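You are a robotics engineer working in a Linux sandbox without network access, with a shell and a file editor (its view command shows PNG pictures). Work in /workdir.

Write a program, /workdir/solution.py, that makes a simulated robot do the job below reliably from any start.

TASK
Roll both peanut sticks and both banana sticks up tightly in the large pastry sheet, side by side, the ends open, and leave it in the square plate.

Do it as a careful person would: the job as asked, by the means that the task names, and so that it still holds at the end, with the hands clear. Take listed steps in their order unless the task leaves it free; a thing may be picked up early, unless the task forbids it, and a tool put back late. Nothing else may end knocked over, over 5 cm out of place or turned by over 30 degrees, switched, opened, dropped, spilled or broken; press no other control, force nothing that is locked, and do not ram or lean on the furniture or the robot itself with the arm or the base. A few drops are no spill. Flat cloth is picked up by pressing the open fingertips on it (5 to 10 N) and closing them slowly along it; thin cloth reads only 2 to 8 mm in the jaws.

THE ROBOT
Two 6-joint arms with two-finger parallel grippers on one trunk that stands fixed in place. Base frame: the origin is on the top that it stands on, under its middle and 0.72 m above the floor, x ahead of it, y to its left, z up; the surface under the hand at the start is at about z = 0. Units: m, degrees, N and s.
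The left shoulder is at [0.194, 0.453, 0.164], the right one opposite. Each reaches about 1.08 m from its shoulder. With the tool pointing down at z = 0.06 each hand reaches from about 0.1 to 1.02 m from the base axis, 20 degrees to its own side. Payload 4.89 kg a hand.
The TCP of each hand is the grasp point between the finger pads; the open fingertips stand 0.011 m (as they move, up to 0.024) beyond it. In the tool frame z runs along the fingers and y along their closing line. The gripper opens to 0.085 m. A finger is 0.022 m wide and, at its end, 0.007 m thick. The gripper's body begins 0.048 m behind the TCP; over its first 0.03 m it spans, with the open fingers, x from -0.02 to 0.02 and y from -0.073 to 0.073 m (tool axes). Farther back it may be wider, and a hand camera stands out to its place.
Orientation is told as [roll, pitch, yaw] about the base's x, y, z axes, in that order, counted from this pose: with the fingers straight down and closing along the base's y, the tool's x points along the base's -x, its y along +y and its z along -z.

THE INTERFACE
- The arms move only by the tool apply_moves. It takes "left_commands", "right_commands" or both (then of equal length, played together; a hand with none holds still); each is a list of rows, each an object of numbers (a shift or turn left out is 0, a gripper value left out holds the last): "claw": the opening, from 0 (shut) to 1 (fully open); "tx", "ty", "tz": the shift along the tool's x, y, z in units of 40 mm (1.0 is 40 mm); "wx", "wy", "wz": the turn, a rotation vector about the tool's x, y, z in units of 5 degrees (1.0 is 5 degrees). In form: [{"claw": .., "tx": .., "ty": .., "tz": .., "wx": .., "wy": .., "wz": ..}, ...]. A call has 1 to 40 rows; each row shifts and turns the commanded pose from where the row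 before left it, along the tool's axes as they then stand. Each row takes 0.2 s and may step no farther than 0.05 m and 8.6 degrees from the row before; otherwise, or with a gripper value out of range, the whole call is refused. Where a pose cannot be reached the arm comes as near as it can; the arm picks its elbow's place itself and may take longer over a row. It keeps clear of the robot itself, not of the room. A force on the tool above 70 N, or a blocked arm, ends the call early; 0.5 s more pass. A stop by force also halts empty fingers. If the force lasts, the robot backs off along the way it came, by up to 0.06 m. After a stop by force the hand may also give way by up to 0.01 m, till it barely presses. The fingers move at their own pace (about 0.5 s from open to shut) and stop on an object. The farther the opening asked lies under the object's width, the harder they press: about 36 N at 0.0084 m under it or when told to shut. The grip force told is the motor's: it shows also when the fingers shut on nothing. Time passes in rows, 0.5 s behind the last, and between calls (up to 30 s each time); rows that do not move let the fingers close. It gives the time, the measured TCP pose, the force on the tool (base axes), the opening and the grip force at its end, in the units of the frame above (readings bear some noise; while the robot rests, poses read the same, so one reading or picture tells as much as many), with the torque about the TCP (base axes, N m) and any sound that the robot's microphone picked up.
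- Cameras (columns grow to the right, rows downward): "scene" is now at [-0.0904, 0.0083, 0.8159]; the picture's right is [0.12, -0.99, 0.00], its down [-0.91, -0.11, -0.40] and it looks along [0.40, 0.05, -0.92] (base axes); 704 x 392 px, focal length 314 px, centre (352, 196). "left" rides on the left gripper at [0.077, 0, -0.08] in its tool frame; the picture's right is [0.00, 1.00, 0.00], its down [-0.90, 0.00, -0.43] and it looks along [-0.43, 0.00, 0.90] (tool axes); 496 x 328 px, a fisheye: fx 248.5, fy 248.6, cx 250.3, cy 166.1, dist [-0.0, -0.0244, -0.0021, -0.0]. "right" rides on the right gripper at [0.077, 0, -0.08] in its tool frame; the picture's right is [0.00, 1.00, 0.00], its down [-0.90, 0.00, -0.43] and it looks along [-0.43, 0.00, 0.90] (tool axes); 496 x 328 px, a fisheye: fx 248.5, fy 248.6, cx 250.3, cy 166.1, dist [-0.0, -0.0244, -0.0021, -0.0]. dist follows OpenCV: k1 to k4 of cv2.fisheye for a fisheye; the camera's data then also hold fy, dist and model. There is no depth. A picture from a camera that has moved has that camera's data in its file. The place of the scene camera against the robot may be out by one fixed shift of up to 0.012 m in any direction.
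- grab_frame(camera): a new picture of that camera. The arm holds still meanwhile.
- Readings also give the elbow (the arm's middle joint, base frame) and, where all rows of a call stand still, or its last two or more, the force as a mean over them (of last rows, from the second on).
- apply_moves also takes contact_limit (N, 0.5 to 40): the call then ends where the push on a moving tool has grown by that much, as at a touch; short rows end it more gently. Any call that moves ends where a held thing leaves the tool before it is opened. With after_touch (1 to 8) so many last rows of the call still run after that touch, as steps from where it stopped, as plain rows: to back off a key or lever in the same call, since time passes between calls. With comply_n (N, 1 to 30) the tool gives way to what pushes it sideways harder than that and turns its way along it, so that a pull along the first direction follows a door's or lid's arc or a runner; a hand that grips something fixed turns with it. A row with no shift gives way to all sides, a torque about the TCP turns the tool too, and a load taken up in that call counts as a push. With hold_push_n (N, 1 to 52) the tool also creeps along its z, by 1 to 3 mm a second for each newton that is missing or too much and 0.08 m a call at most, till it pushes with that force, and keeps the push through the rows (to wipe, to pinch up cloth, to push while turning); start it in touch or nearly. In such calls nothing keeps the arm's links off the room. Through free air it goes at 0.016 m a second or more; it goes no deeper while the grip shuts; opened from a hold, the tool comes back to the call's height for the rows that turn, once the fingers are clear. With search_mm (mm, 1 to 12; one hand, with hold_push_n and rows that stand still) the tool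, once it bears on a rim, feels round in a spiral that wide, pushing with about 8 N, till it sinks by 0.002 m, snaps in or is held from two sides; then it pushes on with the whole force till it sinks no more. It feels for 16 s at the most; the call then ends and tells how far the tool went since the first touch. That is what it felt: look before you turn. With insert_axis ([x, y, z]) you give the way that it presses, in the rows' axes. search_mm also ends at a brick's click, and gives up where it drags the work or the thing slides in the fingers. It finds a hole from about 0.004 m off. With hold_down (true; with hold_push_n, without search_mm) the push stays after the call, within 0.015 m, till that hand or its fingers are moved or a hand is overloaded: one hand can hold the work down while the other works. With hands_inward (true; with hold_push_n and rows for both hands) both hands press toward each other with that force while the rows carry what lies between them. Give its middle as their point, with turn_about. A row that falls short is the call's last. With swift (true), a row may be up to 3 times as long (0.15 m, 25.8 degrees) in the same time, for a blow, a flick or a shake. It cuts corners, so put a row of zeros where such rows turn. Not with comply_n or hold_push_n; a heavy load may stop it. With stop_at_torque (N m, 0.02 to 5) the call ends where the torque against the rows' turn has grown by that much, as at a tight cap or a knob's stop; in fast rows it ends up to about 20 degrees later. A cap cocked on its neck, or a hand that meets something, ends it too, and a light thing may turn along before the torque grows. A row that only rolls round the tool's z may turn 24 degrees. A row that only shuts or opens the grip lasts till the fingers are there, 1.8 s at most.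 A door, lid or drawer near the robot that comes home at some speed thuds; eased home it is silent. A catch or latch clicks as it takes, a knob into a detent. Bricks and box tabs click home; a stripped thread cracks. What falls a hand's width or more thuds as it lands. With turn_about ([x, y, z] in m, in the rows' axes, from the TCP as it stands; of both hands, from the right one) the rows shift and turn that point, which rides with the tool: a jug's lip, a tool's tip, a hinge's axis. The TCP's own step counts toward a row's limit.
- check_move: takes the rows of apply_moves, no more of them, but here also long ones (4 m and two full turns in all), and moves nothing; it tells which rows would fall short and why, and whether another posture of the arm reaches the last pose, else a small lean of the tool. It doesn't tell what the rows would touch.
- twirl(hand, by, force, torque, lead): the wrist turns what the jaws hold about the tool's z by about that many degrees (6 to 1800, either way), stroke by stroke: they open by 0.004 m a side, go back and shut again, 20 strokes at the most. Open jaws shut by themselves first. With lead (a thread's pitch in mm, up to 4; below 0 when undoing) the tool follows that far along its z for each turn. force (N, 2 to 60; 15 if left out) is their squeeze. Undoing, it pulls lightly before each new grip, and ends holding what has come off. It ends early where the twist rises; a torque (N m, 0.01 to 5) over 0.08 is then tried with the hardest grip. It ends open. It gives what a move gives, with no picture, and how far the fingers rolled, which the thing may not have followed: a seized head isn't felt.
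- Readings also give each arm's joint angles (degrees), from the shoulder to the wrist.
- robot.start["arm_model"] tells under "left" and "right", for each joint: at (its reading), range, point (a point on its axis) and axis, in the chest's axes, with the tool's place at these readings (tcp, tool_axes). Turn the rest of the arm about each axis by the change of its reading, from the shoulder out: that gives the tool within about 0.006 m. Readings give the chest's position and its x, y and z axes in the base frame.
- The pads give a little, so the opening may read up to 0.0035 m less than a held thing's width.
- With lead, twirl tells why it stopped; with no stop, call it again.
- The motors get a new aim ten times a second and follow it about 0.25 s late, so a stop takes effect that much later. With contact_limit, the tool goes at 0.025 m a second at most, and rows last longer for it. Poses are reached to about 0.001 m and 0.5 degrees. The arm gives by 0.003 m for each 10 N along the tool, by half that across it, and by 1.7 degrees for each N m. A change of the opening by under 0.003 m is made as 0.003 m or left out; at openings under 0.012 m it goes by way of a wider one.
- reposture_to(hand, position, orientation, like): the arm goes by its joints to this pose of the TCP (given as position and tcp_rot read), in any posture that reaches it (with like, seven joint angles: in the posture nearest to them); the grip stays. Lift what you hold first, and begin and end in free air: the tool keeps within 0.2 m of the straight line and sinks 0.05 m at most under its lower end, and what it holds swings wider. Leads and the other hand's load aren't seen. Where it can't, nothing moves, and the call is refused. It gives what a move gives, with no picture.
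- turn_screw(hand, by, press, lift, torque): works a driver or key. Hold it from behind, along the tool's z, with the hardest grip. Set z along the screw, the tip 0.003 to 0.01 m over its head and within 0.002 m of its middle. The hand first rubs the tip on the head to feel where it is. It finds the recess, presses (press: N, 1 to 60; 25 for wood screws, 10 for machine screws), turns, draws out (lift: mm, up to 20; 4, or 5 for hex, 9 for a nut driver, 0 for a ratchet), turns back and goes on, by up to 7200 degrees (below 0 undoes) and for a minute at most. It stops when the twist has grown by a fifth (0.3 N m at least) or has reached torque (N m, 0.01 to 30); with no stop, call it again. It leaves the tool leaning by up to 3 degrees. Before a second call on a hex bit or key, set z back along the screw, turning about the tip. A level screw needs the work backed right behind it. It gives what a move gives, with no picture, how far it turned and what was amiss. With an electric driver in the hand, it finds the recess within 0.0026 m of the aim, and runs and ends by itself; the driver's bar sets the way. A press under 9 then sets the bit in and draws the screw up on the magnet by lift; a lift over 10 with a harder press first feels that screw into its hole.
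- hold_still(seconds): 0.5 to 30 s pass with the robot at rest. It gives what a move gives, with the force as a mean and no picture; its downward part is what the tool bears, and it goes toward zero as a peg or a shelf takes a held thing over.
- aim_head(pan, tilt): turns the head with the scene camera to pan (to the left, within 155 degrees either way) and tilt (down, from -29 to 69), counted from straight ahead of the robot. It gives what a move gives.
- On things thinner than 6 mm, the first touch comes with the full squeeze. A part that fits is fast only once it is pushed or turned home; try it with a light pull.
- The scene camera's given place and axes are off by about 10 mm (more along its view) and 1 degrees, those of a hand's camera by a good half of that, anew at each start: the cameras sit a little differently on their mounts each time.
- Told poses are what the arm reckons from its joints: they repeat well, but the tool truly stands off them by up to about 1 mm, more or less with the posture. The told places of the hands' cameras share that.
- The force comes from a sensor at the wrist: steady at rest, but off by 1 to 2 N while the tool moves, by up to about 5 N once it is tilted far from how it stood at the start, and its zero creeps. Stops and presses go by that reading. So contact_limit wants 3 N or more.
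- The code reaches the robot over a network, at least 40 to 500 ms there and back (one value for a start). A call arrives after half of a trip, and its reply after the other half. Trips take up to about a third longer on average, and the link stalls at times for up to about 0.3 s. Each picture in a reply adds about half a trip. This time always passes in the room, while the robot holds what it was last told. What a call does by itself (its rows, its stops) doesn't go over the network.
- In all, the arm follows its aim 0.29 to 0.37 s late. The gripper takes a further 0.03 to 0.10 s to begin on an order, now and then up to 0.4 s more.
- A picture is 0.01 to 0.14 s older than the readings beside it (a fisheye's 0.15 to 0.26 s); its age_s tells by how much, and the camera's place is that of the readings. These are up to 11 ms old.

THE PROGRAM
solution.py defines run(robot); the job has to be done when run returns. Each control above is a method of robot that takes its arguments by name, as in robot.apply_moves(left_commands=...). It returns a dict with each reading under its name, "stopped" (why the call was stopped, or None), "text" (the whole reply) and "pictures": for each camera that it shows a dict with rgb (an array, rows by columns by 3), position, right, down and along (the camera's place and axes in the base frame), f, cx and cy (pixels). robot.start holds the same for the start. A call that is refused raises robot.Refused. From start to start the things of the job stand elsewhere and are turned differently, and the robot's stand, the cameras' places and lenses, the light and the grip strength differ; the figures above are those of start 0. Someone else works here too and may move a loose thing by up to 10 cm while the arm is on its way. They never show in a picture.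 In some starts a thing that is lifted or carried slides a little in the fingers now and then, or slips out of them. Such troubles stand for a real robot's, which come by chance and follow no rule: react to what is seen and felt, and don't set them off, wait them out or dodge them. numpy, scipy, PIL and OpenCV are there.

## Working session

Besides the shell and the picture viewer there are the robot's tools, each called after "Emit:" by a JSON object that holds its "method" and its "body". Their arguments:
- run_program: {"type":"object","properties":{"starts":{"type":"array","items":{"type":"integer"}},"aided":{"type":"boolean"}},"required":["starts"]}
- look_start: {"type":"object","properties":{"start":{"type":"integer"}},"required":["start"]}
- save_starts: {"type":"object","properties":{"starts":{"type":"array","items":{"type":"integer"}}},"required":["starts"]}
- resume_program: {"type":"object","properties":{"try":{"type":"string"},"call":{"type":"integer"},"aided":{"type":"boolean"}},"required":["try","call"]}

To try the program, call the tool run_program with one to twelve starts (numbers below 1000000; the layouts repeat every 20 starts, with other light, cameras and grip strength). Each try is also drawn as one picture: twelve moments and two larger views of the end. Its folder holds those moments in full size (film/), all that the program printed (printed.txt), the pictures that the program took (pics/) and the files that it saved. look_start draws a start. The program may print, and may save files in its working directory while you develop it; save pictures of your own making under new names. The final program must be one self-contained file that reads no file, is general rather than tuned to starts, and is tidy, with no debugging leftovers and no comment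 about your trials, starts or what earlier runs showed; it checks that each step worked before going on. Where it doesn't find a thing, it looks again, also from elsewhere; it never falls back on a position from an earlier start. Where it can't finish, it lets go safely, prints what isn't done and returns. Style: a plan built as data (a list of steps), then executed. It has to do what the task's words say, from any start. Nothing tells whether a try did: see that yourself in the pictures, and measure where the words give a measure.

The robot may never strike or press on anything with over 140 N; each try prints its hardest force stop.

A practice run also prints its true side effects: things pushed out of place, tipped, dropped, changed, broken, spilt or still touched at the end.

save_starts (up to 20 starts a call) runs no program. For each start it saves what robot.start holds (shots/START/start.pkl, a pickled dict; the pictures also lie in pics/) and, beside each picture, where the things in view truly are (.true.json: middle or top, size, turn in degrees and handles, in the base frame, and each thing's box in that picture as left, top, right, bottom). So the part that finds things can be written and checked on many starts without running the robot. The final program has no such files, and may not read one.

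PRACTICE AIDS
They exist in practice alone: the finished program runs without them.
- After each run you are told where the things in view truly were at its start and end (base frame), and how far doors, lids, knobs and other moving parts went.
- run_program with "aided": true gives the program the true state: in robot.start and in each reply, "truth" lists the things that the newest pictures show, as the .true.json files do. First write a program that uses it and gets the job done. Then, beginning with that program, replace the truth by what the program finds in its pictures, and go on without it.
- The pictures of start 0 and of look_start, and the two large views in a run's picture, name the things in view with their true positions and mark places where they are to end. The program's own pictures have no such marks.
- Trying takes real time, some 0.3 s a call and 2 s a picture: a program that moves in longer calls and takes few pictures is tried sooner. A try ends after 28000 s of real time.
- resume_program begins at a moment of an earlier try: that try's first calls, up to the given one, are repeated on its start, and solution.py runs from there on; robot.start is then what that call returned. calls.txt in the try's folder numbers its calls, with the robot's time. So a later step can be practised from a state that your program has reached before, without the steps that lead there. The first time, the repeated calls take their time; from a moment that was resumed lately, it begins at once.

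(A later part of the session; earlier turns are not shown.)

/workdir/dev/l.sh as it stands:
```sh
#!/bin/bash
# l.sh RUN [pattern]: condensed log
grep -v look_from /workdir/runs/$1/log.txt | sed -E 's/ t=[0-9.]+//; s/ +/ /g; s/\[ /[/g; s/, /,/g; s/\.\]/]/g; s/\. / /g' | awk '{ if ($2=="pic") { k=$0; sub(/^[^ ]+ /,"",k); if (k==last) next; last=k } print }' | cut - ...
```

```bash
cd /workdir; cat dev/s/b_vision.py
```

```text
# ------------------------------------------------------------------------------------------ vision

def is_green(hue, saturation, value):
    return saturation * (1 - abs(hue - 120) / 60) > np.where(value > 0.97, 0.045, 0.09)


# Tests on hue (degrees), saturation and value (0 to 1). Glare washes colours out, hence the second bounds.
COLOURS = {
    'board': lambda h, s, v: is_green(h, s, v) & (v > 0.15),
    'plate': lambda h, s, v: (abs(h - 197) < 19) & (s > 0.35) & (v > 0.2),
    'tray': lambda h, s, v: (abs(h - 255) < 32) & (s > 0.1) & (s < 0.62) & (v > 0.15),
    'peanut': lambda h, s, v: (abs(h - 23) < 11) & (s > 0.38) & (v > 0.2),
    'banana': lambda h, s, v: (abs(h - 50) < 14) & (s > np.where(v > 0.97, 0.24, 0.33)) & (v > 0.25),
    'sheet': lambda h, s, v: (s < np.where(abs(h - 45) < 30, 0.33, 0.16)) & ~is_green(h, s, v) & (v > 0.33),
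}


class View:
    """A picture and the place of its camera, corrected by a shift and a turn in the camera's axes."""

    def __init__(self, picture, mount=np.zeros(6), hidden=()):
        self.picture, self.hidden = picture, hidden
        told = np.array([picture['right'], picture['down'], picture['along']], float).T
        self.origin = np.array(picture['position']) * 1000 + told @ mount[:3]
        self.axes = told @ Rotation.from_rotvec(np.radians(mount[3:])).as_matrix()
        self.focal = np.array([picture['f'], picture.get('fy', picture['f'])])
        self.middle = np.array([picture['cx'], picture['cy']])
        self.angles = np.linspace(0, 1.45, 600)
        if picture.get('model') == 'fisheye':
            self.radii = self.angles * np.polyval([*picture['dist'][::-1], 1], self.angles ** 2)
        else:
            self.radii = np.tan(self.angles)

    def pixels(self, points):
        seen = (points - self.origin) @ self.axes
        aside = np.hypot(seen[..., 0], seen[..., 1]) + 1e-9
        radius = np.interp(np.arctan2(aside, seen[..., 2]), self.angles, self.radii)
        return self.middle + self.focal * seen[..., :2] * (radius / aside)[..., None]

    def points(self, pixels, z):
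        """Where the rays through the pixels meet the level z."""
        flat = (pixels - self.middle) / self.focal
        radius = np.hypot(flat[..., 0], flat[..., 1]) + 1e-9
        angle = np.interp(radius, self.radii, self.angles)
        rays = np.concatenate([flat * (np.sin(angle) / radius)[..., None], np.cos(angle)[..., None]], -1)
        rays = rays @ self.axes.T
        return self.origin + rays * ((z - self.origin[2]) / rays[..., 2])[..., None]

    def visible(self):
        """The pixels that show the room: inside the lens's circle and not behind a finger."""
        rows, columns = self.picture['rgb'].shape[:2]
        mask = np.zeros((rows, columns), np.uint8)
        mask[1:-1, 1:-1] = 1
        if self.picture.get('model') == 'fisheye':
            y, x = np.mgrid[:rows, :columns]
            mask[np.hypot(x - self.middle[0], y - self.middle[1]) > 0.98 * columns / 2] = 0
        for corners in self.hidden:
            cv2.fillConvexPoly(mask, cv2.convexHull(np.int32(self.pixels(corners))), 0)
        return mask


class Chart:
    """A view redrawn from straight above at the level z, one pixel to the mm, sorted by colour."""

    def __init__(self, view, centre, z, reach=200):
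        self.view, self.z = view, z
        self.corner = np.asarray(centre[:2], float) - reach
        x, y = np.mgrid[:2 * reach, :2 * reach]
        self.places = np.dstack([x + self.corner[0], y + self.corner[1], np.full(x.shape, z)])
        source = np.float32(view.pixels(self.places))
        smooth = cv2.GaussianBlur(np.float32(view.picture['rgb']) / 255, (0, 0), 0.7)
        self.hsv = cv2.cvtColor(cv2.remap(smooth, source, None, cv2.INTER_LINEAR), cv2.COLOR_RGB2HSV)
        self.visible = cv2.remap(view.visible(), source, None, cv2.INTER_NEAREST) > 0

    def mask(self, *colours):
        return np.any([COLOURS[colour](*cv2.split(self.hsv)) for colour in colours], 0) & self.visible

    def patches(self, mask, least, close=3, thin=3):
        """The mask's patches of at least that area, with gaps closed and slivers cut; largest first."""
        mask = np.uint8(mask)
        for operation, size in ((cv2.MORPH_CLOSE, close), (cv2.MORPH_OPEN, thin)):
            mask = cv2.morphologyEx(mask, operation, cv2.getStructuringElement(cv2.MORPH_ELLIPSE, (size, size)))
        _, labels, stats, _ = cv2.connectedComponentsWithStats(mask)
        areas = stats[:, cv2.CC_STAT_AREA]
        return [labels == i for i in np.argsort(-areas) if i and areas[i] >= least]

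    def outline(self, patch):
        """The points of the patch's outer edge, where that is really seen."""
        contours, _ = cv2.findContours(np.uint8(patch), cv2.RETR_EXTERNAL, cv2.CHAIN_APPROX_NONE)
        y, x = max(contours, key=len)[:, 0].T
        clear = cv2.erode(np.uint8(self.visible), np.ones((7, 7)), borderValue=0)[x, y] > 0
        return self.places[x[clear], y[clear]]

    def seen_whole(self, patch):
        return cv2.erode(np.uint8(self.visible), np.ones((5, 5)), borderValue=0)[patch].all()


def spot_board(chart):
    """The board roughly, from the green that shows on both sides of the sheet, or None."""
    greens = [chart.places[patch] for patch in chart.patches(chart.mask('board'), 1500, thin=9)]
    for first, second in combinations_with_replacement(greens, 2):
        box = box_around(np.vstack([first, second]), BOARD)
        if 170 < box.width and box.length < 250:
            return box.facing(0)
    return None


def board_outline(chart):
    """The outline of the board together with the sheet on it, or None."""
    green = chart.mask('board')
    for patch in chart.patches(chart.mask('board', 'sheet'), 15000, close=5, thin=15):
        box = box_around(chart.places[patch], chart.z)
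        if 0.1 < green[patch].mean() < 0.8 and 150 < box.width and box.length < 300:
            return chart.outline(patch)
    return None


def find_board(chart, board):
    """Where a board of known size now lies, or None."""
    outline = board_outline(chart)
    if outline is None:
        return None
    rough = box_around(outline, BOARD)

    def made(x):
        return board._replace(centre=raised(x, BOARD), yaw=x[2])

    fit = min((least_squares(lambda x: made(x).outside(outline), [*box.centre[:2], nearest(box.yaw, 0, 90)],
                             loss='cauchy') for box in (board, rough)), key=lambda fit: fit.cost)
    return made(fit.x) if np.mean(abs(fit.fun) < 4) > 0.5 else None


def calibrate(views, near):
    """How the camera truly sits on the hand, and the board: what makes all views agree. Else None."""
    sights = []
    for view in views:
        outline = board_outline(Chart(view, near, BOARD))
        if outline is not None:
            rough = box_around(outline, BOARD).facing(0)
            along, across = rough.local(outline)
            straight = (abs(along) < rough.length / 2 - 10) | (abs(across) < rough.width / 2 - 10)
            sights.append((view.picture, view.pixels(outline[straight][::3])))
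    if len(sights) < 3:
        return None

    def board(x):
        return Box(raised(x[6:], BOARD), *x[8:])

    def misses(x):
        outlines = [View(picture, x[:6]).points(pixels, BOARD) for picture, pixels in sights]
        return np.concatenate([board(x).outside(np.vstack(outlines)), x[:3] / 4, x[3:6] / 0.4])

    fit = least_squares(misses, [0] * 6 + [*rough.centre[:2], *rough[1:]], loss='soft_l1')
    return (fit.x[:6], board(fit.x)) if np.median(abs(fit.fun)) < 1 else None


def pastry_outline(chart, near, within=70):
    """The outline of the largest piece of pastry near a point, with whatever lies on it, or None."""
    for patch in chart.patches(chart.mask('sheet', 'peanut', 'banana'), 3500, close=9, thin=13):
        points = chart.places[patch]
        if np.hypot(*(points - near)[:, :2].T).min() < within and chart.mask('sheet')[patch].mean() > 0.5:
            outline = chart.outline(patch)
            if len(outline) > 200:
                return outline
    return None


def long_sides(outline):
    """The strip between the two parallel lines on which most of an outline lies."""
    middle = outline.mean(0)
    best = (0, None)
    for yaw in np.arange(0, 180, 1.0):
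        votes, edges = np.histogram((outline - middle) @ heading(yaw + 90), np.arange(-150, 151))
        votes = np.convolve(votes, [1, 2, 2, 1], 'same')
        low, high = np.argmax(votes[:140]), 160 + np.argmax(votes[160:])
        if votes[low] * votes[high] > best[0]:
            centre = middle + heading(yaw + 90) * (edges[low] + edges[high]) / 2
            best = (votes[low] * votes[high], Box(centre, yaw, 0, high - low))
    rough = best[1]
    sides = outline[abs(abs(rough.local(outline)[1]) - rough.width / 2) < 4]

    def made(x):
        return Box(rough.point(0, x[0]), x[1], 0, x[2])

    return made(least_squares(lambda x: abs(made(x).local(sides)[1]) - x[2] / 2, [0, rough.yaw, rough.width],
                              loss='cauchy', f_scale=0.7).x)


def with_ends(strip, outline):
    """The strip cut off where its middle line leaves the outline, or None if an end is hidden."""
    along, across = strip.local(outline)
    ends = [along[(abs(across) < 14) & (along * side > 0)] for side in (-1, 1)]
    if min(map(len, ends)) < 10:
        return None
    low, high = map(np.median, ends)
    return strip._replace(centre=strip.point((low + high) / 2), length=high - low)


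def find_sheet(chart, near):
    """The spread sheet and whether it has a lip, to which its yaw then points; or None."""
    outline = pastry_outline(chart, near)
    sheet = None if outline is None else with_ends(long_sides(outline), outline)
    if sheet is None or not (105 < sheet.width < 145 and 160 < sheet.length < 225):
        return None
    along, across = sheet.local(outline)
    dents = []  # a lip stands farther in at its middle than near its corners
    for side in (-1, 1):
        corners = side * along[(side * along > 60) & (abs(abs(across) - 0.38 * sheet.width) < 8)]
        dents.append(np.median(corners) - sheet.length / 2 if len(corners) else 0)
    return sheet._replace(yaw=sheet.yaw + 180 * (dents[0] > dents[1])), max(dents) > 3.5


def find_roll(chart, near, within):
    """The rolled-up sheet at its whole width, with any flap or stick that has come loose, or None."""
    for patch in chart.patches(chart.mask('sheet', 'peanut', 'banana'), 3500, close=7, thin=25):
        outline = chart.outline(patch)
        if chart.seen_whole(patch) and apart(outline.mean(0), near) < within:
            roll = with_ends(long_sides(outline), outline)
            if roll and roll.width > 30 and 100 < roll.length < 155:
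                low, high = np.percentile(roll.local(outline)[1], [4, 96])
                return roll._replace(centre=roll.point(0, (low + high) / 2), width=high - low)
    return None


def find_plate(chart):
    """The plate's rim, fitted as a square with rounded corners, or None."""
    for patch in chart.patches(chart.mask('plate'), 15000, close=5, thin=9):
        outline = chart.outline(patch)
        hull = cv2.convexHull(np.float32(outline[:, :2]))
        outline = outline[[cv2.pointPolygonTest(hull, tuple(point), True) < 3 for point in outline[:, :2]]]

        def misses(x):
            along, across = Box(raised(x, 0), x[2], 0, 0).local(outline)
            return (abs(along) ** x[4] + abs(across) ** x[4]) ** (1 / x[4]) - x[3] / 2

        rough = box_around(outline, chart.z)
        fit = min((least_squares(misses, [*rough.centre[:2], yaw, rough.length, 3], loss='cauchy', f_scale=2,
                                 bounds=([-np.inf] * 4 + [2.3], [np.inf] * 4 + [8])) for yaw in (0, 30, 60)),
                  key=lambda fit: fit.cost)
        if 200 < fit.x[3] < 340 and np.mean(abs(fit.fun) < 4) > 0.7:
            return Box(raised(fit.x, FLOOR), nearest(fit.x[2], 0, 90), fit.x[3], fit.x[3])
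    return None


def plate_contents(chart, plate):
    """The points of the plate's well on which something lies."""
    well = np.hypot(*plate.local(chart.places)) < 0.36 * plate.length
    patches = chart.patches(well & chart.visible & ~chart.mask('plate'), 150, thin=5)
    return chart.places[np.any(patches, 0)] if patches else np.zeros((0, 3))


def stick_from(points):
    """The straight bar that a cloud of points makes."""
    middle = points.mean(0)
    direction = np.linalg.eigh(np.cov(points[:, :2].T))[1][:, 1]
    bar = Box(middle, nearest(bearing(direction), 0), 0, 0)
    along, across = bar.local(points)
    low, high = np.percentile(along, [1, 99])
    return Box(bar.point((low + high) / 2), bar.yaw, (high - low) / 0.98, across.std() * 12 ** 0.5)


def two_sticks_from(points):
    """The two bars that best make up a cloud of points."""
    along, across = stick_from(points).local(points)
    choices = []
    for first in (across > 0, along > 0, along * across > 0):
        for _ in range(5):
            if not 0.2 < first.mean() < 0.8:
                break
            bars = [stick_from(points[first]), stick_from(points[~first])]
            out = [bar._replace(length=STICK_LENGTH - STICK_WIDTH, width=0).outside(points) for bar in bars]
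            first = out[0] < out[1]
        else:
            choices.append((np.mean(np.minimum(*out) ** 2), bars))
    return min(choices, key=lambda choice: choice[0])[1] if choices else []


def ground_under(chart, stick):
    """The height of what a stick lies on, told from the colour around it."""
    ring = (abs(stick.outside(chart.places) - 6) < 3) & chart.visible
    shares = {FLOOR: chart.mask('tray')[ring].mean(), SHEET: chart.mask('board', 'sheet')[ring].mean(), 0.0: 0.2}
    return max(shares, key=shares.get)


def find_sticks(chart, kind, ground_at):
    """All sticks of a kind that lie wholly in view; their centres are given on the ground under them."""
    bars = []
    for patch in chart.patches(chart.mask(kind), 600, close=7, thin=7):
        if chart.seen_whole(patch):
            points = chart.places[patch]
            whole = stick_from(points)
            single = whole.width < 1.5 * STICK_WIDTH and whole.length < 1.25 * STICK_LENGTH
            bars += [whole] if single else two_sticks_from(points)
    # A part of something longer in the same colours, such as a wooden handle, is no stick.
    longer = [patch for patch in chart.patches(chart.mask('peanut', 'banana'), 600, close=9, thin=5)
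              if not chart.seen_whole(patch) or box_around(chart.places[patch], 0).length > 1.3 * STICK_LENGTH]
    sticks = []
    for bar in bars:
        if 0.82 < bar.length / STICK_LENGTH < 1.25 and 0.55 < bar.width / STICK_WIDTH < 1.5:
            ground = ground_at(bar) or ground_under(chart, bar)
            if ground or not any((bar.outside(chart.places[patch]) < 0).any() for patch in longer):
                centre = chart.view.points(chart.view.pixels(bar.centre), ground + STICK_SIGHT)
                sticks.append(bar._replace(centre=raised(centre, ground)))
    return sticks
```

```bash
cd /workdir; ls runs | tail -30; for r in runs/052_* runs/053_*; do echo $r; dev/l.sh $(basename $r) 170 | awk '/== crimp/,/== turn the sheet/' | grep -E 'scoop|crimp_lip l|seen' ; done | cut -c1-170
```

```text
049_start417
049_start419
050_start402
050_start408
050_start416
050_start417
050_start422
050_start435
051_start435
052_start15
052_start306
052_start312
052_start402
052_start416
052_start417
052_start419
052_start435
053_start500
053_start501
053_start503
053_start504
053_start505
053_start507
053_start508
053_start509
053_start510
053_start511
053_start513
053_start514
054_start511
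runs/052_start15
[31] scoop l7 p=[201.2 -120.5 34.4] r=[19.9,0.2,-18.6] F=[-0.2,0.5,0.4] w=22.1 g=0.0 
[32] scoop l14 p=[201.6 -119.9 35.9] r=[35.0,0.1,-18.5] F=[-0.6,1.2,-1.1] w=1.2 g=44.9 
[33] crimp_lip l11 p=[206.6 -104.3 33.6] r=[0.0,0.2,-18.5] F=[-0.6,1.3,4.5] w=1.2 g=45.5 
[34] crimp_lip l7 p=[206.4 -103.9 83.9] r=[-0.2,0.0,-18.5] F=[0.2,0.1,-0.2] w=25.9 g=0.1 
 seen the spread sheet [B(235.0,-13.0,8 y-16.9 203.3x199.6) B(234.6,-19.9,8 y251.9 188.5x122.7) True]
runs/052_start306
[43] scoop l7 p=[237.6 -111.4 35.4] r=[20.0,0.1,-4.1] F=[-0.2,-0.5,-0.2] w=22.0 g=0.0 
[44] scoop l14 p=[238.8 -109.6 35.6] r=[34.9,0.1,-4.1] F=[0.7,-0.9,0.3] w=1.2 g=34.0 
[45] crimp_lip l11 p=[239.7 -92.8 32.8] r=[-0.1,-0.1,-3.9] F=[-1.5,1.3,6.5] w=1.2 g=35.0 
[46] crimp_lip l7 p=[239.8 -92.8 83.6] r=[-0.1,-0.1,-3.9] F=[-0.2,-0.1,-0.7] w=26.4 g=0.1 
 seen the spread sheet [B(243.7,6.0,8 y-8.0 201.9x198.6) B(246.2,-2.1,8 y266.3 188.6x123.4) True]
runs/052_start312
[31] scoop l7 p=[255.5 -112.2 34.4] r=[20.1,0.3,-5.0] F=[0.6,-0.2,-1.0] w=21.6 g=0.2 
[32] scoop l14 p=[255.5 -111.8 35.8] r=[35.0,0.2,-5.0] F=[0.9,-0.1,-1.5] w=1.5 g=24.0 
[33] crimp_lip l11 p=[256.7 -95.3 32.5] r=[0.1,0.1,-5.0] F=[-0.5,-0.6,1.6] w=1.3 g=23.6 
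[34] crimp_lip l7 p=[257.6 -94.4 84.3] r=[0.0,0.0,-5.0] F=[-0.6,-0.1,-0.1] w=26.5 g=0.0 
 seen the spread sheet [B(268.5,2.1,8 y-0.6 203.8x199.5) B(265.4,-8.2,8 y265.3 189.3x122.6) True]
runs/052_start402
[31] scoop l7 p=[243.4 -114 34.1] r=[20.1,0.1,-1.8] F=[-0.1,0.9,2.1] w=22.3 g=0.1 
[32] scoop l14 p=[243.6 -112.9 35.5] r=[35.0,0.1,-1.9] F=[-0.3,1.8,2.1] w=1.2 g=28.6 
[33] crimp_lip l11 p=[244.1 -96.5 32.8] r=[0.1,0.1,-1.8] F=[0.1,1.6,4.9] w=1.2 g=28.9 
[34] crimp_lip l7 p=[243.8 -96 83.3] r=[0.2,0.1,-1.7] F=[0.1,0.3,-0.2] w=26.4 g=0.0 
 seen the spread sheet [B(246.1,-0.3,8 y-0.0 202.6x199.0) B(247.3,-6.7,8 y268.3 190.8x122.1) True]
runs/052_start416
[31] scoop l7 p=[247.5 -102.6 34.8] r=[20.2,0.4,-3.9] F=[0.2,0.3,-0.4] w=21.6 g=0.0 
[32] scoop l14 p=[247 -101.5 35.7] r=[35.0,0.5,-3.8] F=[1.2,0.8,-0.7] w=1.2 g=38.6 
[33] crimp_lip l11 p=[248.6 -85.6 33.4] r=[0.0,0.3,-3.9] F=[-0.2,1.0,3.3] w=1.2 g=38.8 
[34] crimp_lip l7 p=[248.5 -85.3 83.5] r=[0.0,0.3,-3.9] F=[0.4,0.2,-1.5] w=26.0 g=0.0 
 seen the spread sheet [B(255.1,11.9,8 y-5.8 204.3x200.0) B(254.7,6.2,8 y266.2 189.5x124.0) True]
runs/052_start417
[31] scoop l7 p=[238.5 -108.2 34.4] r=[19.9,-0.1,-4.3] F=[-0.3,0.7,0.8] w=22.0 g=0.1 
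[32] scoop l14 p=[238.4 -107.1 35.8] r=[35.1,-0.3,-4.4] F=[-1.8,1.0,0.8] w=1.0 g=24.8 
[33] crimp_lip l11 p=[239.3 -90.5 33.8] r=[0.0,-0.2,-4.2] F=[-0.7,1.3,5.7] w=1.0 g=24.8 
[34] crimp_lip l7 p=[239.8 -90.4 84.5] r=[0.0,-0.2,-4.2] F=[-0.1,-0.1,-0.6] w=26.2 g=0.1 
 seen the spread sheet [B(247.6,3.8,8 y-2.2 203.2x199.5) B(246.4,-2.6,8 y265.9 189.8x123.0) True]
runs/052_start419
[31] scoop l7 p=[262.1 -120.6 35.2] r=[20.1,0.1,4.5] F=[-0.2,-0.2,-0.3] w=22.1 g=0.0 
[32] scoop l14 p=[261.1 -119.3 35.6] r=[35.0,0.0,3.9] F=[0.9,0.8,-1.1] w=1.4 g=30.9 
[33] crimp_lip l11 p=[260.5 -102.9 34 ] r=[-0.3,0.1,3.9] F=[0.0,1.6,4.5] w=1.4 g=32.1 
[34] crimp_lip l7 p=[260.4 -102.5 83.8] r=[-0.3,0.1,3.9] F=[-0.5,0.0,-2.1] w=26.5 g=0.1 
 seen the spread sheet [B(250.2,-6.9,8 y3.1 203.2x199.3) B(253.8,-15.0,8 y274.4 190.7x122.6) True]
runs/052_start435
[31] scoop l7 p=[213.5 -126.5 35.4] r=[19.8,-0.2,-12.3] F=[-0.3,0.6,-0.6] w=22.0 g=0.1 
[32] scoop l14 p=[213 -125.6 35.4] r=[34.9,0.2,-12.3] F=[0.0,0.9,-0.8] w=1.1 g=43.6 
[33] crimp_lip l11 p=[216.3 -109.3 33.9] r=[0.0,0.3,-12.3] F=[-0.3,1.0,3.9] w=1.1 g=44.1 
[34] crimp_lip l7 p=[216.3 -109.1 83.8] r=[-0.1,0.2,-12.3] F=[-0.4,0.1,-0.7] w=26.0 g=0.0 
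 seen the spread sheet [B(235.7,-13.0,8 y-16.8 203.1x199.4) B(235.5,-23.1,8 y257.7 189.7x123.2) True]
runs/053_start500
[31] scoop l7 p=[204.5 -51.7 34.6] r=[20.2,0.2,10.6] F=[0.0,-0.1,0.5] w=21.7 g=0.0 
[32] scoop l14 p=[203.9 -52.7 36.3] r=[34.9,0.0,10.6] F=[0.3,-0.2,-0.1] w=1.2 g=39.6 
[33] crimp_lip l11 p=[200.3 -34.7 33.4] r=[0.1,0.1,10.4] F=[-6.3,7.8,27.9] w=0.9 g=39.8 
[34] crimp_lip l7 p=[200.6 -34.5 84.1] r=[-0.1,-0.2,10.4] F=[-0.1,-0.8,-0.6] w=26.4 g=0.0 
 seen the spread sheet [B(181.1,61.3,8 y6.9 203.2x199.8) B(184.1,53.8,8 y280.7 190.7x123.0) True]
runs/053_start501
[31] scoop l7 p=[274.9 -64.3 33.7] r=[20.3,-0.2,4.7] F=[-0.7,-0.4,0.4] w=22.4 g=0.0 
[32] scoop l14 p=[275.1 -62.7 36.2] r=[34.9,0.1,4.7] F=[-1.6,0.1,0.0] w=1.2 g=42.2 
[33] crimp_lip l11 p=[273.8 -45.5 34.2] r=[-0.1,-0.1,4.7] F=[-0.6,-0.3,4.7] w=1.2 g=42.0 
[34] crimp_lip l7 p=[273.4 -45 84.6] r=[-0.1,-0.1,4.7] F=[-0.5,-0.9,-0.2] w=26.0 g=0.1 
 seen the spread sheet [B(266.3,50.5,8 y1.5 203.6x199.4) B(266.2,43.0,8 y274.9 190.3x123.6) True]
runs/053_start503
[37] scoop l7 p=[254.2 -115.5 33.6] r=[20.1,-0.1,1.0] F=[-0.1,-0.3,-0.3] w=22.4 g=0.1 
[38] scoop l14 p=[253.6 -114.5 36.4] r=[34.8,0.4,0.5] F=[0.1,-0.2,-0.3] w=0.0 g=30.0 
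[39] crimp_lip l11 p=[253.3 -97.3 33.7] r=[-0.2,0.3,0.4] F=[-0.1,-1.1,3.4] w=0.0 g=29.6 
[40] crimp_lip l7 p=[253.5 -97 84.3] r=[-0.2,0.3,0.4] F=[-1.1,-0.3,-0.5] w=26.0 g=0.1 
 seen the spread sheet [B(250.0,0.8,8 y0.7 202.4x198.9) B(252.8,-9.5,8 y270.5 194.0x122.6) True]
runs/053_start504
[31] scoop l7 p=[187.5 -54.8 34.1] r=[19.8,0.1,-6.0] F=[-0.3,-2.0,0.1] w=21.6 g=0.2 
[32] scoop l14 p=[187.2 -55.8 36.8] r=[35.3,0.0,-6.2] F=[0.4,-0.4,-0.5] w=1.3 g=30.1 
[33] crimp_lip l11 p=[189.5 -38.1 33.6] r=[0.0,-0.1,-6.0] F=[-0.7,0.4,3.5] w=1.3 g=30.0 
[34] crimp_lip l7 p=[189.3 -37.9 83.7] r=[-0.1,-0.1,-6.0] F=[-0.3,-0.7,-1.2] w=26.0 g=0.0 
 seen the spread sheet [B(198.5,57.3,8 y-0.5 202.9x198.8) B(198.8,49.6,8 y264.0 187.2x122.5) True]
runs/053_start505
[31] scoop l7 p=[255.1 -82.5 33.9] r=[20.2,0.0,3.4] F=[1.1,0.0,1.5] w=22.4 g=0.0 
[32] scoop l14 p=[255 -81.7 34.9] r=[35.2,0.1,3.4] F=[1.7,0.4,1.8] w=1.3 g=29.9 
[33] crimp_lip l11 p=[254 -64.8 33.5] r=[0.1,0.2,3.3] F=[-0.8,0.5,5.4] w=1.3 g=29.7 
[34] crimp_lip l7 p=[254.2 -64.6 83.8] r=[0.1,0.2,3.3] F=[0.1,-0.8,0.0] w=26.5 g=0.2 
 seen the spread sheet [B(249.2,33.4,8 y1.4 203.7x199.9) B(249.0,24.2,8 y273.6 188.3x123.3) True]
runs/053_start507
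[31] scoop l7 p=[181.2 -64.7 33.5] r=[20.0,0.3,-1.9] F=[0.0,-0.2,2.3] w=21.7 g=0.0 
[32] scoop l14 p=[180.9 -64.1 36.1] r=[34.9,-0.1,-2.0] F=[0.4,1.2,2.4] w=1.2 g=32.4 
[33] crimp_lip l11 p=[181 -47 33] r=[0.3,-0.1,-1.8] F=[-0.7,-0.2,0.5] w=1.2 g=32.8 
[34] crimp_lip l7 p=[181 -46.8 83.7] r=[-0.2,0.2,-1.8] F=[-1.5,0.0,0.3] w=26.0 g=0.0 
 seen the spread sheet [B(184.2,49.8,8 y-5.6 202.2x198.6) B(184.3,40.6,8 y268.0 189.3x122.6) True]
runs/053_start508
[37] scoop l7 p=[238.6 -49.7 33.9] r=[20.0,-0.2,-3.9] F=[-0.5,-0.6,-0.4] w=21.9 g=0.1 
[38] scoop l14 p=[238.7 -48.4 35.4] r=[35.1,0.0,-3.9] F=[0.0,-1.1,-1.1] w=1.5 g=24.6 
[39] crimp_lip l11 p=[240 -32.2 33.7] r=[0.2,-0.1,-3.9] F=[-0.8,-0.8,2.2] w=1.5 g=25.3 
[40] crimp_lip l7 p=[239.1 -30.6 82.4] r=[-0.4,0.0,-4.4] F=[-0.1,-0.2,0.1] w=26.4 g=0.1 
 seen the spread sheet [B(245.7,63.9,8 y-3.7 203.0x199.3) B(246.3,57.1,8 y266.3 188.8x123.8) True]
runs/053_start509
[31] scoop l7 p=[238.4 -116.8 34.4] r=[19.9,-0.2,1.5] F=[0.5,0.4,0.9] w=22.0 g=0.0 
[32] scoop l14 p=[240.8 -115.5 35.7] r=[35.1,0.3,1.8] F=[0.4,1.0,1.2] w=1.2 g=28.7 
[33] crimp_lip l11 p=[239.9 -98.6 33.4] r=[0.2,0.4,1.6] F=[0.0,0.6,4.7] w=1.2 g=29.0 
[34] crimp_lip l7 p=[240 -98.5 84 ] r=[0.3,0.4,1.6] F=[0.3,-0.3,-0.7] w=26.4 g=0.1 
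 seen the spread sheet [B(235.6,-2.4,8 y0.6 203.6x199.9) B(237.0,-11.0,8 y271.4 189.1x123.1) True]
runs/053_start510
[31] scoop l7 p=[234.1 -71.9 34.6] r=[20.1,0.1,-7.4] F=[0.1,1.2,-0.6] w=22.1 g=0.0 
[32] scoop l14 p=[233.9 -71 35.6] r=[35.1,0.2,-7.3] F=[0.0,2.7,-0.5] w=1.2 g=29.9 
[33] crimp_lip l11 p=[236.3 -54.9 33.9] r=[-0.1,-0.1,-7.3] F=[-1.0,0.6,4.4] w=1.2 g=30.0 
[34] crimp_lip l7 p=[236.2 -54.8 83.7] r=[-0.1,-0.1,-7.3] F=[-0.1,0.2,-0.5] w=25.9 g=0.1 
 seen the spread sheet [B(250.3,41.8,8 y-12.4 203.4x199.3) B(248.3,33.1,8 y262.5 187.7x123.0) True]
runs/053_start511
[31] scoop l7 p=[242.6 -62.8 34.5] r=[20.1,0.0,-0.6] F=[0.2,0.5,1.6] w=22.3 g=0.0 
[32] scoop l14 p=[242.8 -61.5 35.6] r=[35.2,-0.2,-0.7] F=[0.9,1.3,2.5] w=1.1 g=36.1 
[33] crimp_lip l11 p=[243.4 -44.6 33 ] r=[0.0,0.0,-0.5] F=[-2.3,1.9,7.3] w=1.1 g=36.6 
[34] crimp_lip l7 p=[243.2 -44.5 83.6] r=[0.0,0.1,-0.5] F=[-0.5,0.1,-0.5] w=26.3 g=0.0 
 seen the spread sheet [B(242.9,52.2,8 y-2.2 202.9x199.2) B(244.0,43.8,8 y269.5 189.1x123.1) True]
runs/053_start513
[31] scoop l7 p=[231.6 -144.1 34.6] r=[19.9,0.0,4.8] F=[-0.7,0.4,0.4] w=22.4 g=0.1 
[32] scoop l14 p=[231.2 -143.4 35.9] r=[35.1,-0.2,4.9] F=[-1.8,0.9,0.0] w=1.0 g=30.1 
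[33] crimp_lip l11 p=[230.1 -126.9 33.5] r=[0.1,-0.3,5.1] F=[0.1,0.6,3.0] w=1.0 g=30.0 
[34] crimp_lip l7 p=[229.8 -126.4 84 ] r=[0.1,-0.3,5.1] F=[0.0,0.1,-0.2] w=26.2 g=0.1 
 seen the spread sheet [B(220.9,-29.0,8 y0.1 202.6x198.3) B(222.1,-37.9,8 y274.9 189.4x123.3) True]
runs/053_start514
[37] scoop l7 p=[201.2 -148.6 34.8] r=[19.9,-0.1,-2.1] F=[0.7,0.0,0.2] w=22.4 g=0.0 
[38] scoop l14 p=[201.8 -149.5 35.6] r=[34.9,0.1,-1.6] F=[0.8,0.3,0.6] w=1.0 g=44.9 
[39] crimp_lip l11 p=[202.6 -131.6 34.3] r=[0.1,0.0,-2.0] F=[0.0,0.6,3.6] w=0.7 g=44.9 
[40] crimp_lip l7 p=[202.5 -131 85 ] r=[0.0,0.0,-2.0] F=[0.4,-0.1,-0.3] w=25.9 g=0.0 
 seen the spread sheet [B(202.9,-35.1,8 y-0.2 202.8x198.6) B(205.0,-42.9,8 y268.4 188.1x123.1) True]
```

```bash
cd /workdir; dev/l.sh 053_start503 210 | awk '/== lay the sheet/,0' | head -150
```

```text
== lay the sheet across the board call 21
 seen the spread sheet [B(249.8,0.9,8 y0.6 202.4x198.9) B(250.1,1.1,8 y1.0 208.1x122.4) False]
[25] drag_sheet l15 p=[256.6 -4.4 30.2] r=[0.1,0.1,-88.9] F=[-2.5,3.4,9.3] w=50.4 g=0.3 
[26] drag_sheet l15 p=[256.6 -4.9 30 ] r=[0.0,0.0,6.9] F=[-1.8,-1.0,6.2] w=50.4 g=0.8 
[27] drag_sheet l2 p=[255.8 -4.6 67.7] r=[0.0,0.0,7.3] F=[-1.0,-0.7,-0.1] w=50.4 g=0.2 
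 seen the spread sheet [B(250.0,0.7,8 y0.7 202.4x198.9) B(252.2,-13.2,8 y90.6 199.9x121.9) False]
[31] drag_sheet l15 p=[251.9 47.3 30.2] r=[0.1,0.1,-89.2] F=[-1.2,0.6,7.1] w=50.4 g=1.0 
[32] drag_sheet l6 p=[252.2 48 30.3] r=[0.1,-0.2,-89.2] F=[-1.9,-4.1,5.2] w=50.4 g=1.3 
[33] drag_sheet l2 p=[251.1 51.5 67.8] r=[0.1,0.3,-89.7] F=[-0.7,-0.7,-0.4] w=50.4 g=0.1 
 seen the spread sheet [B(250.1,0.6,8 y0.7 202.4x198.9) B(252.4,-12.8,8 y90.6 199.1x122.1) False]
== crimp a lip into the hanging end call 36
[37] scoop l7 p=[254.2 -115.5 33.6] r=[20.1,-0.1,1.0] F=[-0.1,-0.3,-0.3] w=22.4 g=0.1 
[38] scoop l14 p=[253.6 -114.5 36.4] r=[34.8,0.4,0.5] F=[0.1,-0.2,-0.3] w=0.0 g=30.0 
[39] crimp_lip l11 p=[253.3 -97.3 33.7] r=[-0.2,0.3,0.4] F=[-0.1,-1.1,3.4] w=0.0 g=29.6 
[40] crimp_lip l7 p=[253.5 -97 84.3] r=[-0.2,0.3,0.4] F=[-1.1,-0.3,-0.5] w=26.0 g=0.1 
 seen the spread sheet [B(250.0,0.8,8 y0.7 202.4x198.9) B(252.8,-9.5,8 y270.5 194.0x122.6) True]
== turn the sheet round call 43
 seen the spread sheet [B(250.2,0.8,8 y0.7 202.4x198.9) B(252.9,-10.1,8 y271.0 194.2x122.4) True]
[47] drag_sheet l7 p=[252 -11.6 30.2] r=[-0.1,0.0,0.9] F=[-2.0,1.3,6.0] w=50.1 g=0.4 
[48] drag_sheet l24 p=[252.1 -11.9 30.2] r=[0.0,-0.1,174.2] F=[-1.3,0.3,6.3] w=50.4 g=1.0 
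[49] drag_sheet l2 p=[251.3 -11.3 67.6] r=[0.1,-0.1,173.9] F=[-0.5,-0.2,-0.4] w=50.1 g=0.0 
 seen the spread sheet [B(250.2,0.9,8 y0.7 202.4x198.9) B(252.3,-18.5,8 y103.2 194.0x122.6) True]
[53] drag_sheet l7 p=[251.6 -16.9 30.2] r=[0.1,0.1,13.2] F=[-1.2,0.8,6.9] w=50.4 g=1.6 
[54] drag_sheet l6 p=[249.9 -12.9 30.1] r=[-0.5,-0.1,-1.4] F=[-1.2,-2.4,4.8] w=50.4 g=0.5 
[55] drag_sheet l2 p=[249.7 -10.2 68.2] r=[0.3,0.1,-2.0] F=[0.0,-0.6,-0.9] w=50.1 g=0.1 
 seen the spread sheet [B(250.3,0.8,8 y0.6 202.4x198.9) B(251.1,-15.6,8 y91.8 193.1x122.5) True]
== lay the peanut sticks on the sheet call 58
 seen a peanut stick [B(238.1,234.4,4 y3.1 90.8x13.8) B(235.8,275.0,4 y3.0 91.6x13.8)]
[63] shift_sticks l4 p=[236 255.3 48.2] r=[-0.1,20.2,2.8] F=[-0.2,0.0,0.5] w=66.0 g=0.1 
[64] descend l5 p=[235.5 255.2 26.1] r=[-0.1,20.1,2.8] F=[-1.2,0.3,-0.2] w=66.0 g=0.0 
[65] shift_sticks l8 p=[237.4 255.1 32.7] r=[-0.1,20.0,2.8] F=[-0.7,0.0,-0.1] w=34.1 g=0.0 
[66] squeeze l3 p=[238.4 254.6 32.4] r=[-0.1,20.1,3.3] F=[-1.7,0.4,3.2] w=32.4 g=3.2 
[67] shift_sticks l15 p=[253.1 -7.1 37.2] r=[0.2,20.0,2.1] F=[-0.9,0.8,0.6] w=32.4 g=4.0 
[68] shift_sticks l7 p=[251.5 -6.9 86.2] r=[0.1,20.0,2.1] F=[-0.4,0.5,-0.9] w=38.0 g=0.1 
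 seen a peanut stick [B(252.2,-14.8,9 y1.9 92.9x15.9) B(251.2,1.1,9 y2.1 93.0x15.9)]
== lay the banana sticks on them call 71
 seen a banana stick [B(241.9,152.3,4 y2.7 91.6x15.5) B(239.9,193.0,4 y2.8 91.7x15.4)]
[76] shift_sticks l5 p=[239.9 173 48.5] r=[0.0,20.4,2.9] F=[-0.6,1.2,0.5] w=66.0 g=0.1 
[77] descend l5 p=[239.6 173.1 26.6] r=[0.0,20.3,2.9] F=[-1.4,0.2,-0.3] w=66.0 g=0.0 
[78] shift_sticks l8 p=[241.7 172.8 31.8] r=[0.0,20.3,2.9] F=[-0.5,0.3,-0.3] w=34.5 g=0.0 
[79] squeeze l3 p=[241.8 172.7 32.8] r=[0.0,20.2,2.9] F=[-0.7,0.2,-0.3] w=31.2 g=3.0 
[80] shift_sticks l14 p=[251.5 -7 54.2] r=[0.0,20.3,1.8] F=[-1.3,-0.1,-0.1] w=31.2 g=3.1 
[81] shift_sticks l7 p=[251.7 -7 102.5] r=[0.0,20.3,1.8] F=[-0.8,-0.1,-0.9] w=38.0 g=0.1 
 seen a banana stick [B(245.5,1.0,25 y0.4 98.7x18.9) B(247.3,-18.9,25 y-0.3 94.9x21.6)]
== press the sticks together call 84
[85] clasp_pile l2 p=[251.1 -7.1 71 ] r=[0.1,-0.1,1.7] F=[-0.6,-0.8,-0.2] w=44.9 g=0.1 
[86] descend l8 p=[251.2 -6.9 33.6] r=[0.2,-0.1,1.7] F=[-1.5,-0.9,-0.2] w=44.9 g=0.0 
[87] clasp_pile l2 p=[251.5 -7.3 35.4] r=[0.1,-0.1,1.7] F=[-0.5,-0.2,0.4] w=36.0 g=0.1 
[88] squeeze l3 p=[250.7 -6.7 35 ] r=[0.1,-0.2,1.7] F=[0.4,-0.5,1.9] w=32.8 g=2.3 
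[89] clasp_pile l7 p=[250.7 -6.8 82.5] r=[0.0,0.0,1.7] F=[0.4,-0.6,-0.3] w=39.6 g=0.0 
== wind the inner flap round the sticks call 89
 seen the sheet's end 88.19
[93] pinch_lip l11 p=[248.6 70.6 36.3] r=[0.1,0.1,1.7] F=[-0.9,-0.5,0.0] w=0.0 g=29.6 
[95] wind l15 p=[252 -43.6 57 ] r=[59.8,0.0,1.5] F=[0.0,-0.9,0.0] w=0.0 g=29.3 
[96] wind l12 p=[251.2 -31.9 100 ] r=[-0.1,-0.2,2.0] F=[-0.3,-1.1,0.5] w=14.0 g=0.1 
 seen the pastry [92.21 78.56 1.00]
!! Could not wind the inner flap round the sticks: the inner flap does not lie over the sticks.
[100] let_go l4 p=[262.5 -5.9 148.2] r=[-0.3,-0.2,2.0] F=[-0.5,-1.2,-0.2] w=85.2 g=0.0 
 seen the sheet's end 88.07
[104] pinch_lip l11 p=[247.9 71.9 35.8] r=[0.0,0.3,1.5] F=[-0.9,0.0,0.0] w=0.0 g=29.3 
[106] wind l15 p=[252.2 -43.1 57.7] r=[60.2,0.2,1.4] F=[0.2,-0.7,-0.6] w=0.0 g=29.4 
[107] wind l12 p=[251.3 -32.2 100.4] r=[0.0,0.3,1.4] F=[-0.3,-0.6,-0.3] w=14.4 g=0.0 
 seen the pastry [92.30 78.56 1.00]
!! Could not wind the inner flap round the sticks: the inner flap does not lie over the sticks.
[111] let_go l4 p=[263.2 -6.7 148.6] r=[0.2,-0.1,2.0] F=[-0.6,-1.1,-0.3] w=85.2 g=0.0 
 seen the sheet's end 87.94
[115] pinch_lip l11 p=[247.9 71.5 35.1] r=[0.3,-0.1,2.0] F=[0.0,-0.1,0.2] w=0.0 g=29.9 
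[117] wind l15 p=[252.5 -43.4 56.5] r=[60.3,-0.1,1.7] F=[0.1,0.0,-0.4] w=0.0 g=30.3 
[118] wind l12 p=[250.9 -32.5 99.7] r=[-0.4,-0.3,2.1] F=[-0.8,-0.9,0.2] w=14.0 g=0.2 
 seen the pastry [92.27 77.96 1.00]
!! Could not wind the inner flap round the sticks: the inner flap does not lie over the sticks.
[122] let_go l4 p=[261.9 -6.7 148.5] r=[-0.2,-0.1,2.2] F=[0.0,-0.8,-0.4] w=85.2 g=0.0 
 seen the sheet's end 88.04
[126] pluck l6 p=[248.7 66.8 32.3] r=[-4.0,0.0,1.6] F=[-0.4,-1.1,0.5] w=40.4 g=0.0 
[127] pluck l4 p=[249 55 32] r=[-3.9,0.0,1.7] F=[-0.2,0.3,0.3] w=40.4 g=0.1 
[128] pluck l8 p=[249.4 60.2 33.5] r=[-0.1,0.1,1.7] F=[-0.3,-1.7,0.1] w=2.0 g=30.3 
[130] wind l15 p=[250.8 -31.1 61.7] r=[60.0,0.1,1.6] F=[0.5,-0.8,-0.2] w=2.0 g=30.2 
[131] wind l12 p=[250.5 -20.7 99.8] r=[0.0,-0.2,1.8] F=[-0.2,-0.9,-0.3] w=14.0 g=0.2 
 seen the pastry [89.55 19.47 0.06]
== wind the outer flap round them call 134
 seen the sheet's end 102.40
[138] scoop l6 p=[253.5 -113 34.4] r=[19.9,-0.1,1.9] F=[-0.1,-0.2,0.0] w=22.0 g=0.0 
[139] scoop l14 p=[253.2 -111.9 35.6] r=[35.0,0.0,1.9] F=[-0.7,-0.4,-0.5] w=1.2 g=37.1 
[140] check<wind left hand would fall short: row 12,13 (row 12: the arm would meet the robot's body; short by 0.006 m and 5.0 degrees; another pos
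[141] check<wind left hand would fall short: row 12 (row 12: the arm would meet the robot's body; short by 0.008 m and 6.0 degrees; no clear postur
[143] wind l15 p=[249.7 36.5 64 ] r=[-44.9,-0.1,1.7] F=[-2.0,-0.3,1.8] w=0.8 g=37.0 
[144] wind l10 p=[250.3 30.1 100.1] r=[-0.2,-0.1,1.8] F=[0.1,-0.6,-0.4] w=14.4 g=0.0 
 seen the pastry [90.49 21.37 0.21]
!! Could not wind the outer flap round them: the outer flap does not lie round the roll.
[148] let_go l4 p=[262.5 -7.8 149.1] r=[0.2,0.4,1.8] F=[-0.8,-0.2,-0.5] w=85.2 g=0.1 
 seen the sheet's end 101.12
[152] scoop l6 p=[254.7 -111.1 33.8] r=[20.0,-0.4,1.8] F=[-0.6,-0.4,0.0] w=21.6 g=0.0 
[153] scoop l14 p=[254 -109.9 36.1] r=[34.9,0.2,1.7] F=[-0.1,0.2,-0.2] w=1.2 g=36.9 
[154] check<wind left hand would fall short: row 12,13 (row 12: the arm would meet the robot's body; short by 0.005 m and 4.0 degrees; another pos
[155] check<wind left hand would fall short: row 12 (row 12: the arm would meet the robot's body; short by 0.007 m and 5.0 degrees; no clear postur
[157] wind l15 p=[250 34.6 64.1] r=[-45.0,0.0,1.6] F=[-1.6,-0.6,1.8] w=1.2 g=36.8 
[158] wind l10 p=[249.5 28.5 99.1] r=[0.2,0.0,1.8] F=[0.0,0.0,-0.6] w=14.0 g=0.1 
 seen the pastry [30.45 26.08 0.01]
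== close the roll on both sides call 161
 seen the pastry [30.45 26.11 0.01]
== tighten the roll call 164
[166] clasp_roll l4 p=[211.1 -11.5 67.9] r=[-0.3,0.2,1.8] F=[-0.2,-0.7,-0.1] w=56.0 g=0.0 
[167] descend l8 p=[211.3 -11.2 41.5] r=[-0.1,0.2,1.8] F=[-0.5,0.2,1.9] w=56.4 g=0.8 stopped in row 8 (left hand): the force on the tool changed by as much as was asked; the commanded pose now li
!! Could not tighten the roll: something is in the way of the fingers.
[168] let_go l4 p=[211.3 -11.3 41.4] r=[-0.1,0.2,1.8] F=[0.0,0.8,2.5] w=56.4 g=1.3 stopped in row 2 (left hand): the force on the tool changed by as much as was asked; the commanded pose now li
[169] let_go l7 p=[211.1 -11.5 109.5] r=[-0.1,0.2,1.8] F=[-0.7,-0.3,-0.3] w=64.4 g=0.1 
[171] clasp_roll l2 p=[211.1 -11.3 67.8] r=[-0.2,-0.1,1.8] F=[-0.2,-0.9,0.6] w=56.4 g=0.1 
[172] descend l8 p=[211.2 -12.3 40.9] r=[-0.1,-0.1,1.8] F=[-1.0,-0.5,-0.2] w=56.4 g=0.0 stopped in row 8 (left hand): the force on the tool changed by as much as was asked; the commanded pose now li
!! Could not tighten the roll: something is in the way of the fingers.
[173] let_go l7 p=[210.7 -11.7 110 ] r=[-0.2,-0.1,1.8] F=[-0.4,-0.2,-0.6] w=64.4 g=0.0 
!! Not done: tighten the roll; find room in the plate; put the roll in the plate; leave the roll tightly closed.
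```

```bash
cd /workdir; ls runs/053_start503 runs/053_start503/film; for r in runs/052_* runs/053_*; do echo $r $(dev/l.sh $(basename $r) 170 | awk '/== wind the inner/,/== close the roll/' | grep -E 'pinch_lip|scoop l14|seen the sheet' | sed -E 's/.*(pinch_lip|scoop).* w=/\1 w=/; s/seen the sheet.s end/end/') ; done | cut -c1-220
```

```text
runs/053_start503:
calls.txt
film
film.png
log.txt
pics
printed.txt
solution.py
state000.pkl
state003.pkl
state018.pkl
state021.pkl
state036.pkl
state043.pkl
state058.pkl
state071.pkl
state084.pkl
state089.pkl
state134.pkl
state161.pkl
state164.pkl
v006_survey.pkl
v006_survey.png
v009_survey.pkl
v009_survey.png
v012_survey.pkl
v012_survey.png
v015_survey.pkl
v015_survey.png
v018_survey.pkl
v018_survey.png
v021_find_filling.pkl
v021_find_filling.png
v024_lay_sheet.pkl
v024_lay_sheet.png
v030_lay_sheet.pkl
v030_lay_sheet.png
v036_lay_sheet.pkl
v036_lay_sheet.png
v043_crimp_lip.pkl
v043_crimp_lip.png
v046_lay_sheet.pkl
v046_lay_sheet.png
v052_lay_sheet.pkl
v052_lay_sheet.png
v058_lay_sheet.pkl
v058_lay_sheet.png
v061_lay_pair.pkl
v061_lay_pair.png
v071_lay_pair.pkl
v071_lay_pair.png
v074_lay_pair.pkl
v074_lay_pair.png
v084_lay_pair.pkl
v084_lay_pair.png
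v092_wind_inner_flap.pkl
v092_wind_inner_flap.png
v099_wind_inner_flap.pkl
v099_wind_inner_flap.png
v103_wind_inner_flap.pkl
v103_wind_inner_flap.png
v110_wind_inner_flap.pkl
v110_wind_inner_flap.png
v114_wind_inner_flap.pkl
v114_wind_inner_flap.png
v121_wind_inner_flap.pkl
v121_wind_inner_flap.png
v125_wind_inner_flap.pkl
v125_wind_inner_flap.png
v134_wind_inner_flap.pkl
v134_wind_inner_flap.png
v137_wind_outer_flap.pkl
v137_wind_outer_flap.png
v147_wind_outer_flap.pkl
v147_wind_outer_flap.png
v151_wind_outer_flap.pkl
v151_wind_outer_flap.png
v161_wind_outer_flap.pkl
v161_wind_outer_flap.png
v164_close_roll.pkl
v164_close_roll.png

runs/053_start503/film:
00_0s.png
01_19s.png
02_40s.png
03_59s.png
04_76s.png
05_94s.png
06_107s.png
07_128s.png
08_154s.png
09_183s.png
10_219s.png
11_247s.png
runs/052_start15 end 79.22 pinch_lip w=1.2 g=45.1 end 106.05 scoop w=1.2 g=44.8
runs/052_start306 end 77.75 pinch_lip w=1.2 g=35.0 end 104.48 scoop w=1.2 g=35.3
runs/052_start312 end 80.44 pinch_lip w=1.3 g=23.7 end 104.77 scoop w=1.3 g=24.3
runs/052_start402 end 79.50 pinch_lip w=1.2 g=29.0 end 105.05 scoop w=1.2 g=28.6
runs/052_start416 end 76.39 pinch_lip w=1.2 g=38.3 end 103.68 scoop w=1.2 g=38.5
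runs/052_start417 end 82.98 pinch_lip w=1.0 g=24.7 end 105.06 scoop w=1.0 g=25.1
runs/052_start419 end 80.81 pinch_lip w=1.4 g=31.6 end 105.76 scoop w=1.4 g=32.0
runs/052_start435 end 81.01 pinch_lip w=1.1 g=43.5 end 105.46 scoop w=1.1 g=43.2
runs/053_start500 end 81.02 pinch_lip w=0.0 g=31.9 end 80.97 pinch_lip w=0.9 g=40.0 end 104.79 scoop w=1.2 g=40.4
runs/053_start501 end 81.17 pinch_lip w=1.2 g=41.9 end 105.12 scoop w=1.2 g=41.6
runs/053_start503 end 88.19 pinch_lip w=0.0 g=29.6 end 88.07 pinch_lip w=0.0 g=29.3 end 87.94 pinch_lip w=0.0 g=29.9 end 88.04 end 102.40 scoop w=1.2 g=37.1 end 101.12 scoop w=1.2 g=36.9
runs/053_start504 end 78.01 pinch_lip w=1.3 g=30.2 end 105.01 scoop w=1.3 g=29.9
runs/053_start505 end 79.79 pinch_lip w=1.3 g=30.0 end 105.76 scoop w=1.3 g=30.0
runs/053_start507 end 78.93 pinch_lip w=1.2 g=32.9 end 105.01 scoop w=1.5 g=33.0
runs/053_start508 end 78.84 pinch_lip w=1.2 g=24.5 end 104.77 scoop w=1.2 g=24.4
runs/053_start509 end 80.23 pinch_lip w=1.2 g=28.4 end 105.03 scoop w=1.2 g=29.0
runs/053_start510 end 76.35 pinch_lip w=1.2 g=29.9 end 105.60 scoop w=1.2 g=29.2
runs/053_start511 end 81.04 pinch_lip w=1.1 g=35.3 end 104.25 scoop w=1.1 g=36.2
runs/053_start513 end 81.90 pinch_lip w=1.0 g=29.5 end 104.73 scoop w=1.0 g=29.9
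runs/053_start514 end 84.92 pinch_lip w=1.0 g=44.8 end 104.92 scoop w=1.0 g=44.8
```

```bash
cd /workdir; for r in runs/04* runs/050* runs/051*; do [ -f $r/log.txt ] && echo $(basename $r) $(dev/l.sh $(basename $r) 170 | grep -E 'pinch_lip l|scoop l14|seen the sheet|seen the pastry|^!! Could' | sed -E 's/.*(pinch_lip|scoop).* w=([0-9.]+).*/\1=\2/; s/seen the sheet.s end/end/; s/seen the pastry/P/; s/!! Could not (.{22}).*/FAIL(\1)/') ; done | cut -c1-260 | grep '=0\.[0-5]'
```

```text
042_start2 scoop=1.3 pinch_lip=1.6 P [87.89 22.94 0.00] scoop=0.0 FAIL(wind the outer flap ro) scoop=0.0 FAIL(wind the outer flap ro) FAIL(wind the outer flap ro) FAIL(wind the outer flap ro)
049_start402 scoop=0.0 FAIL(crimp a lip into the h) scoop=0.0 FAIL(crimp a lip into the h) pinch_lip=1.2 P [93.66 30.36 0.69] FAIL(wind the inner flap ro) P [93.90 30.00 0.69] P [93.84 30.22 0.69] FAIL(wind the inner flap ro) P [93.82 30.14 0.68] P [93.86 30.3
049_start416 scoop=1.2 pinch_lip=0.0 FAIL(wind the inner flap ro) P [102.24 67.39 0.99] pinch_lip=1.2 P [101.89 27.71 0.53] scoop=1.6 P [18.59 35.92 0.00]
```

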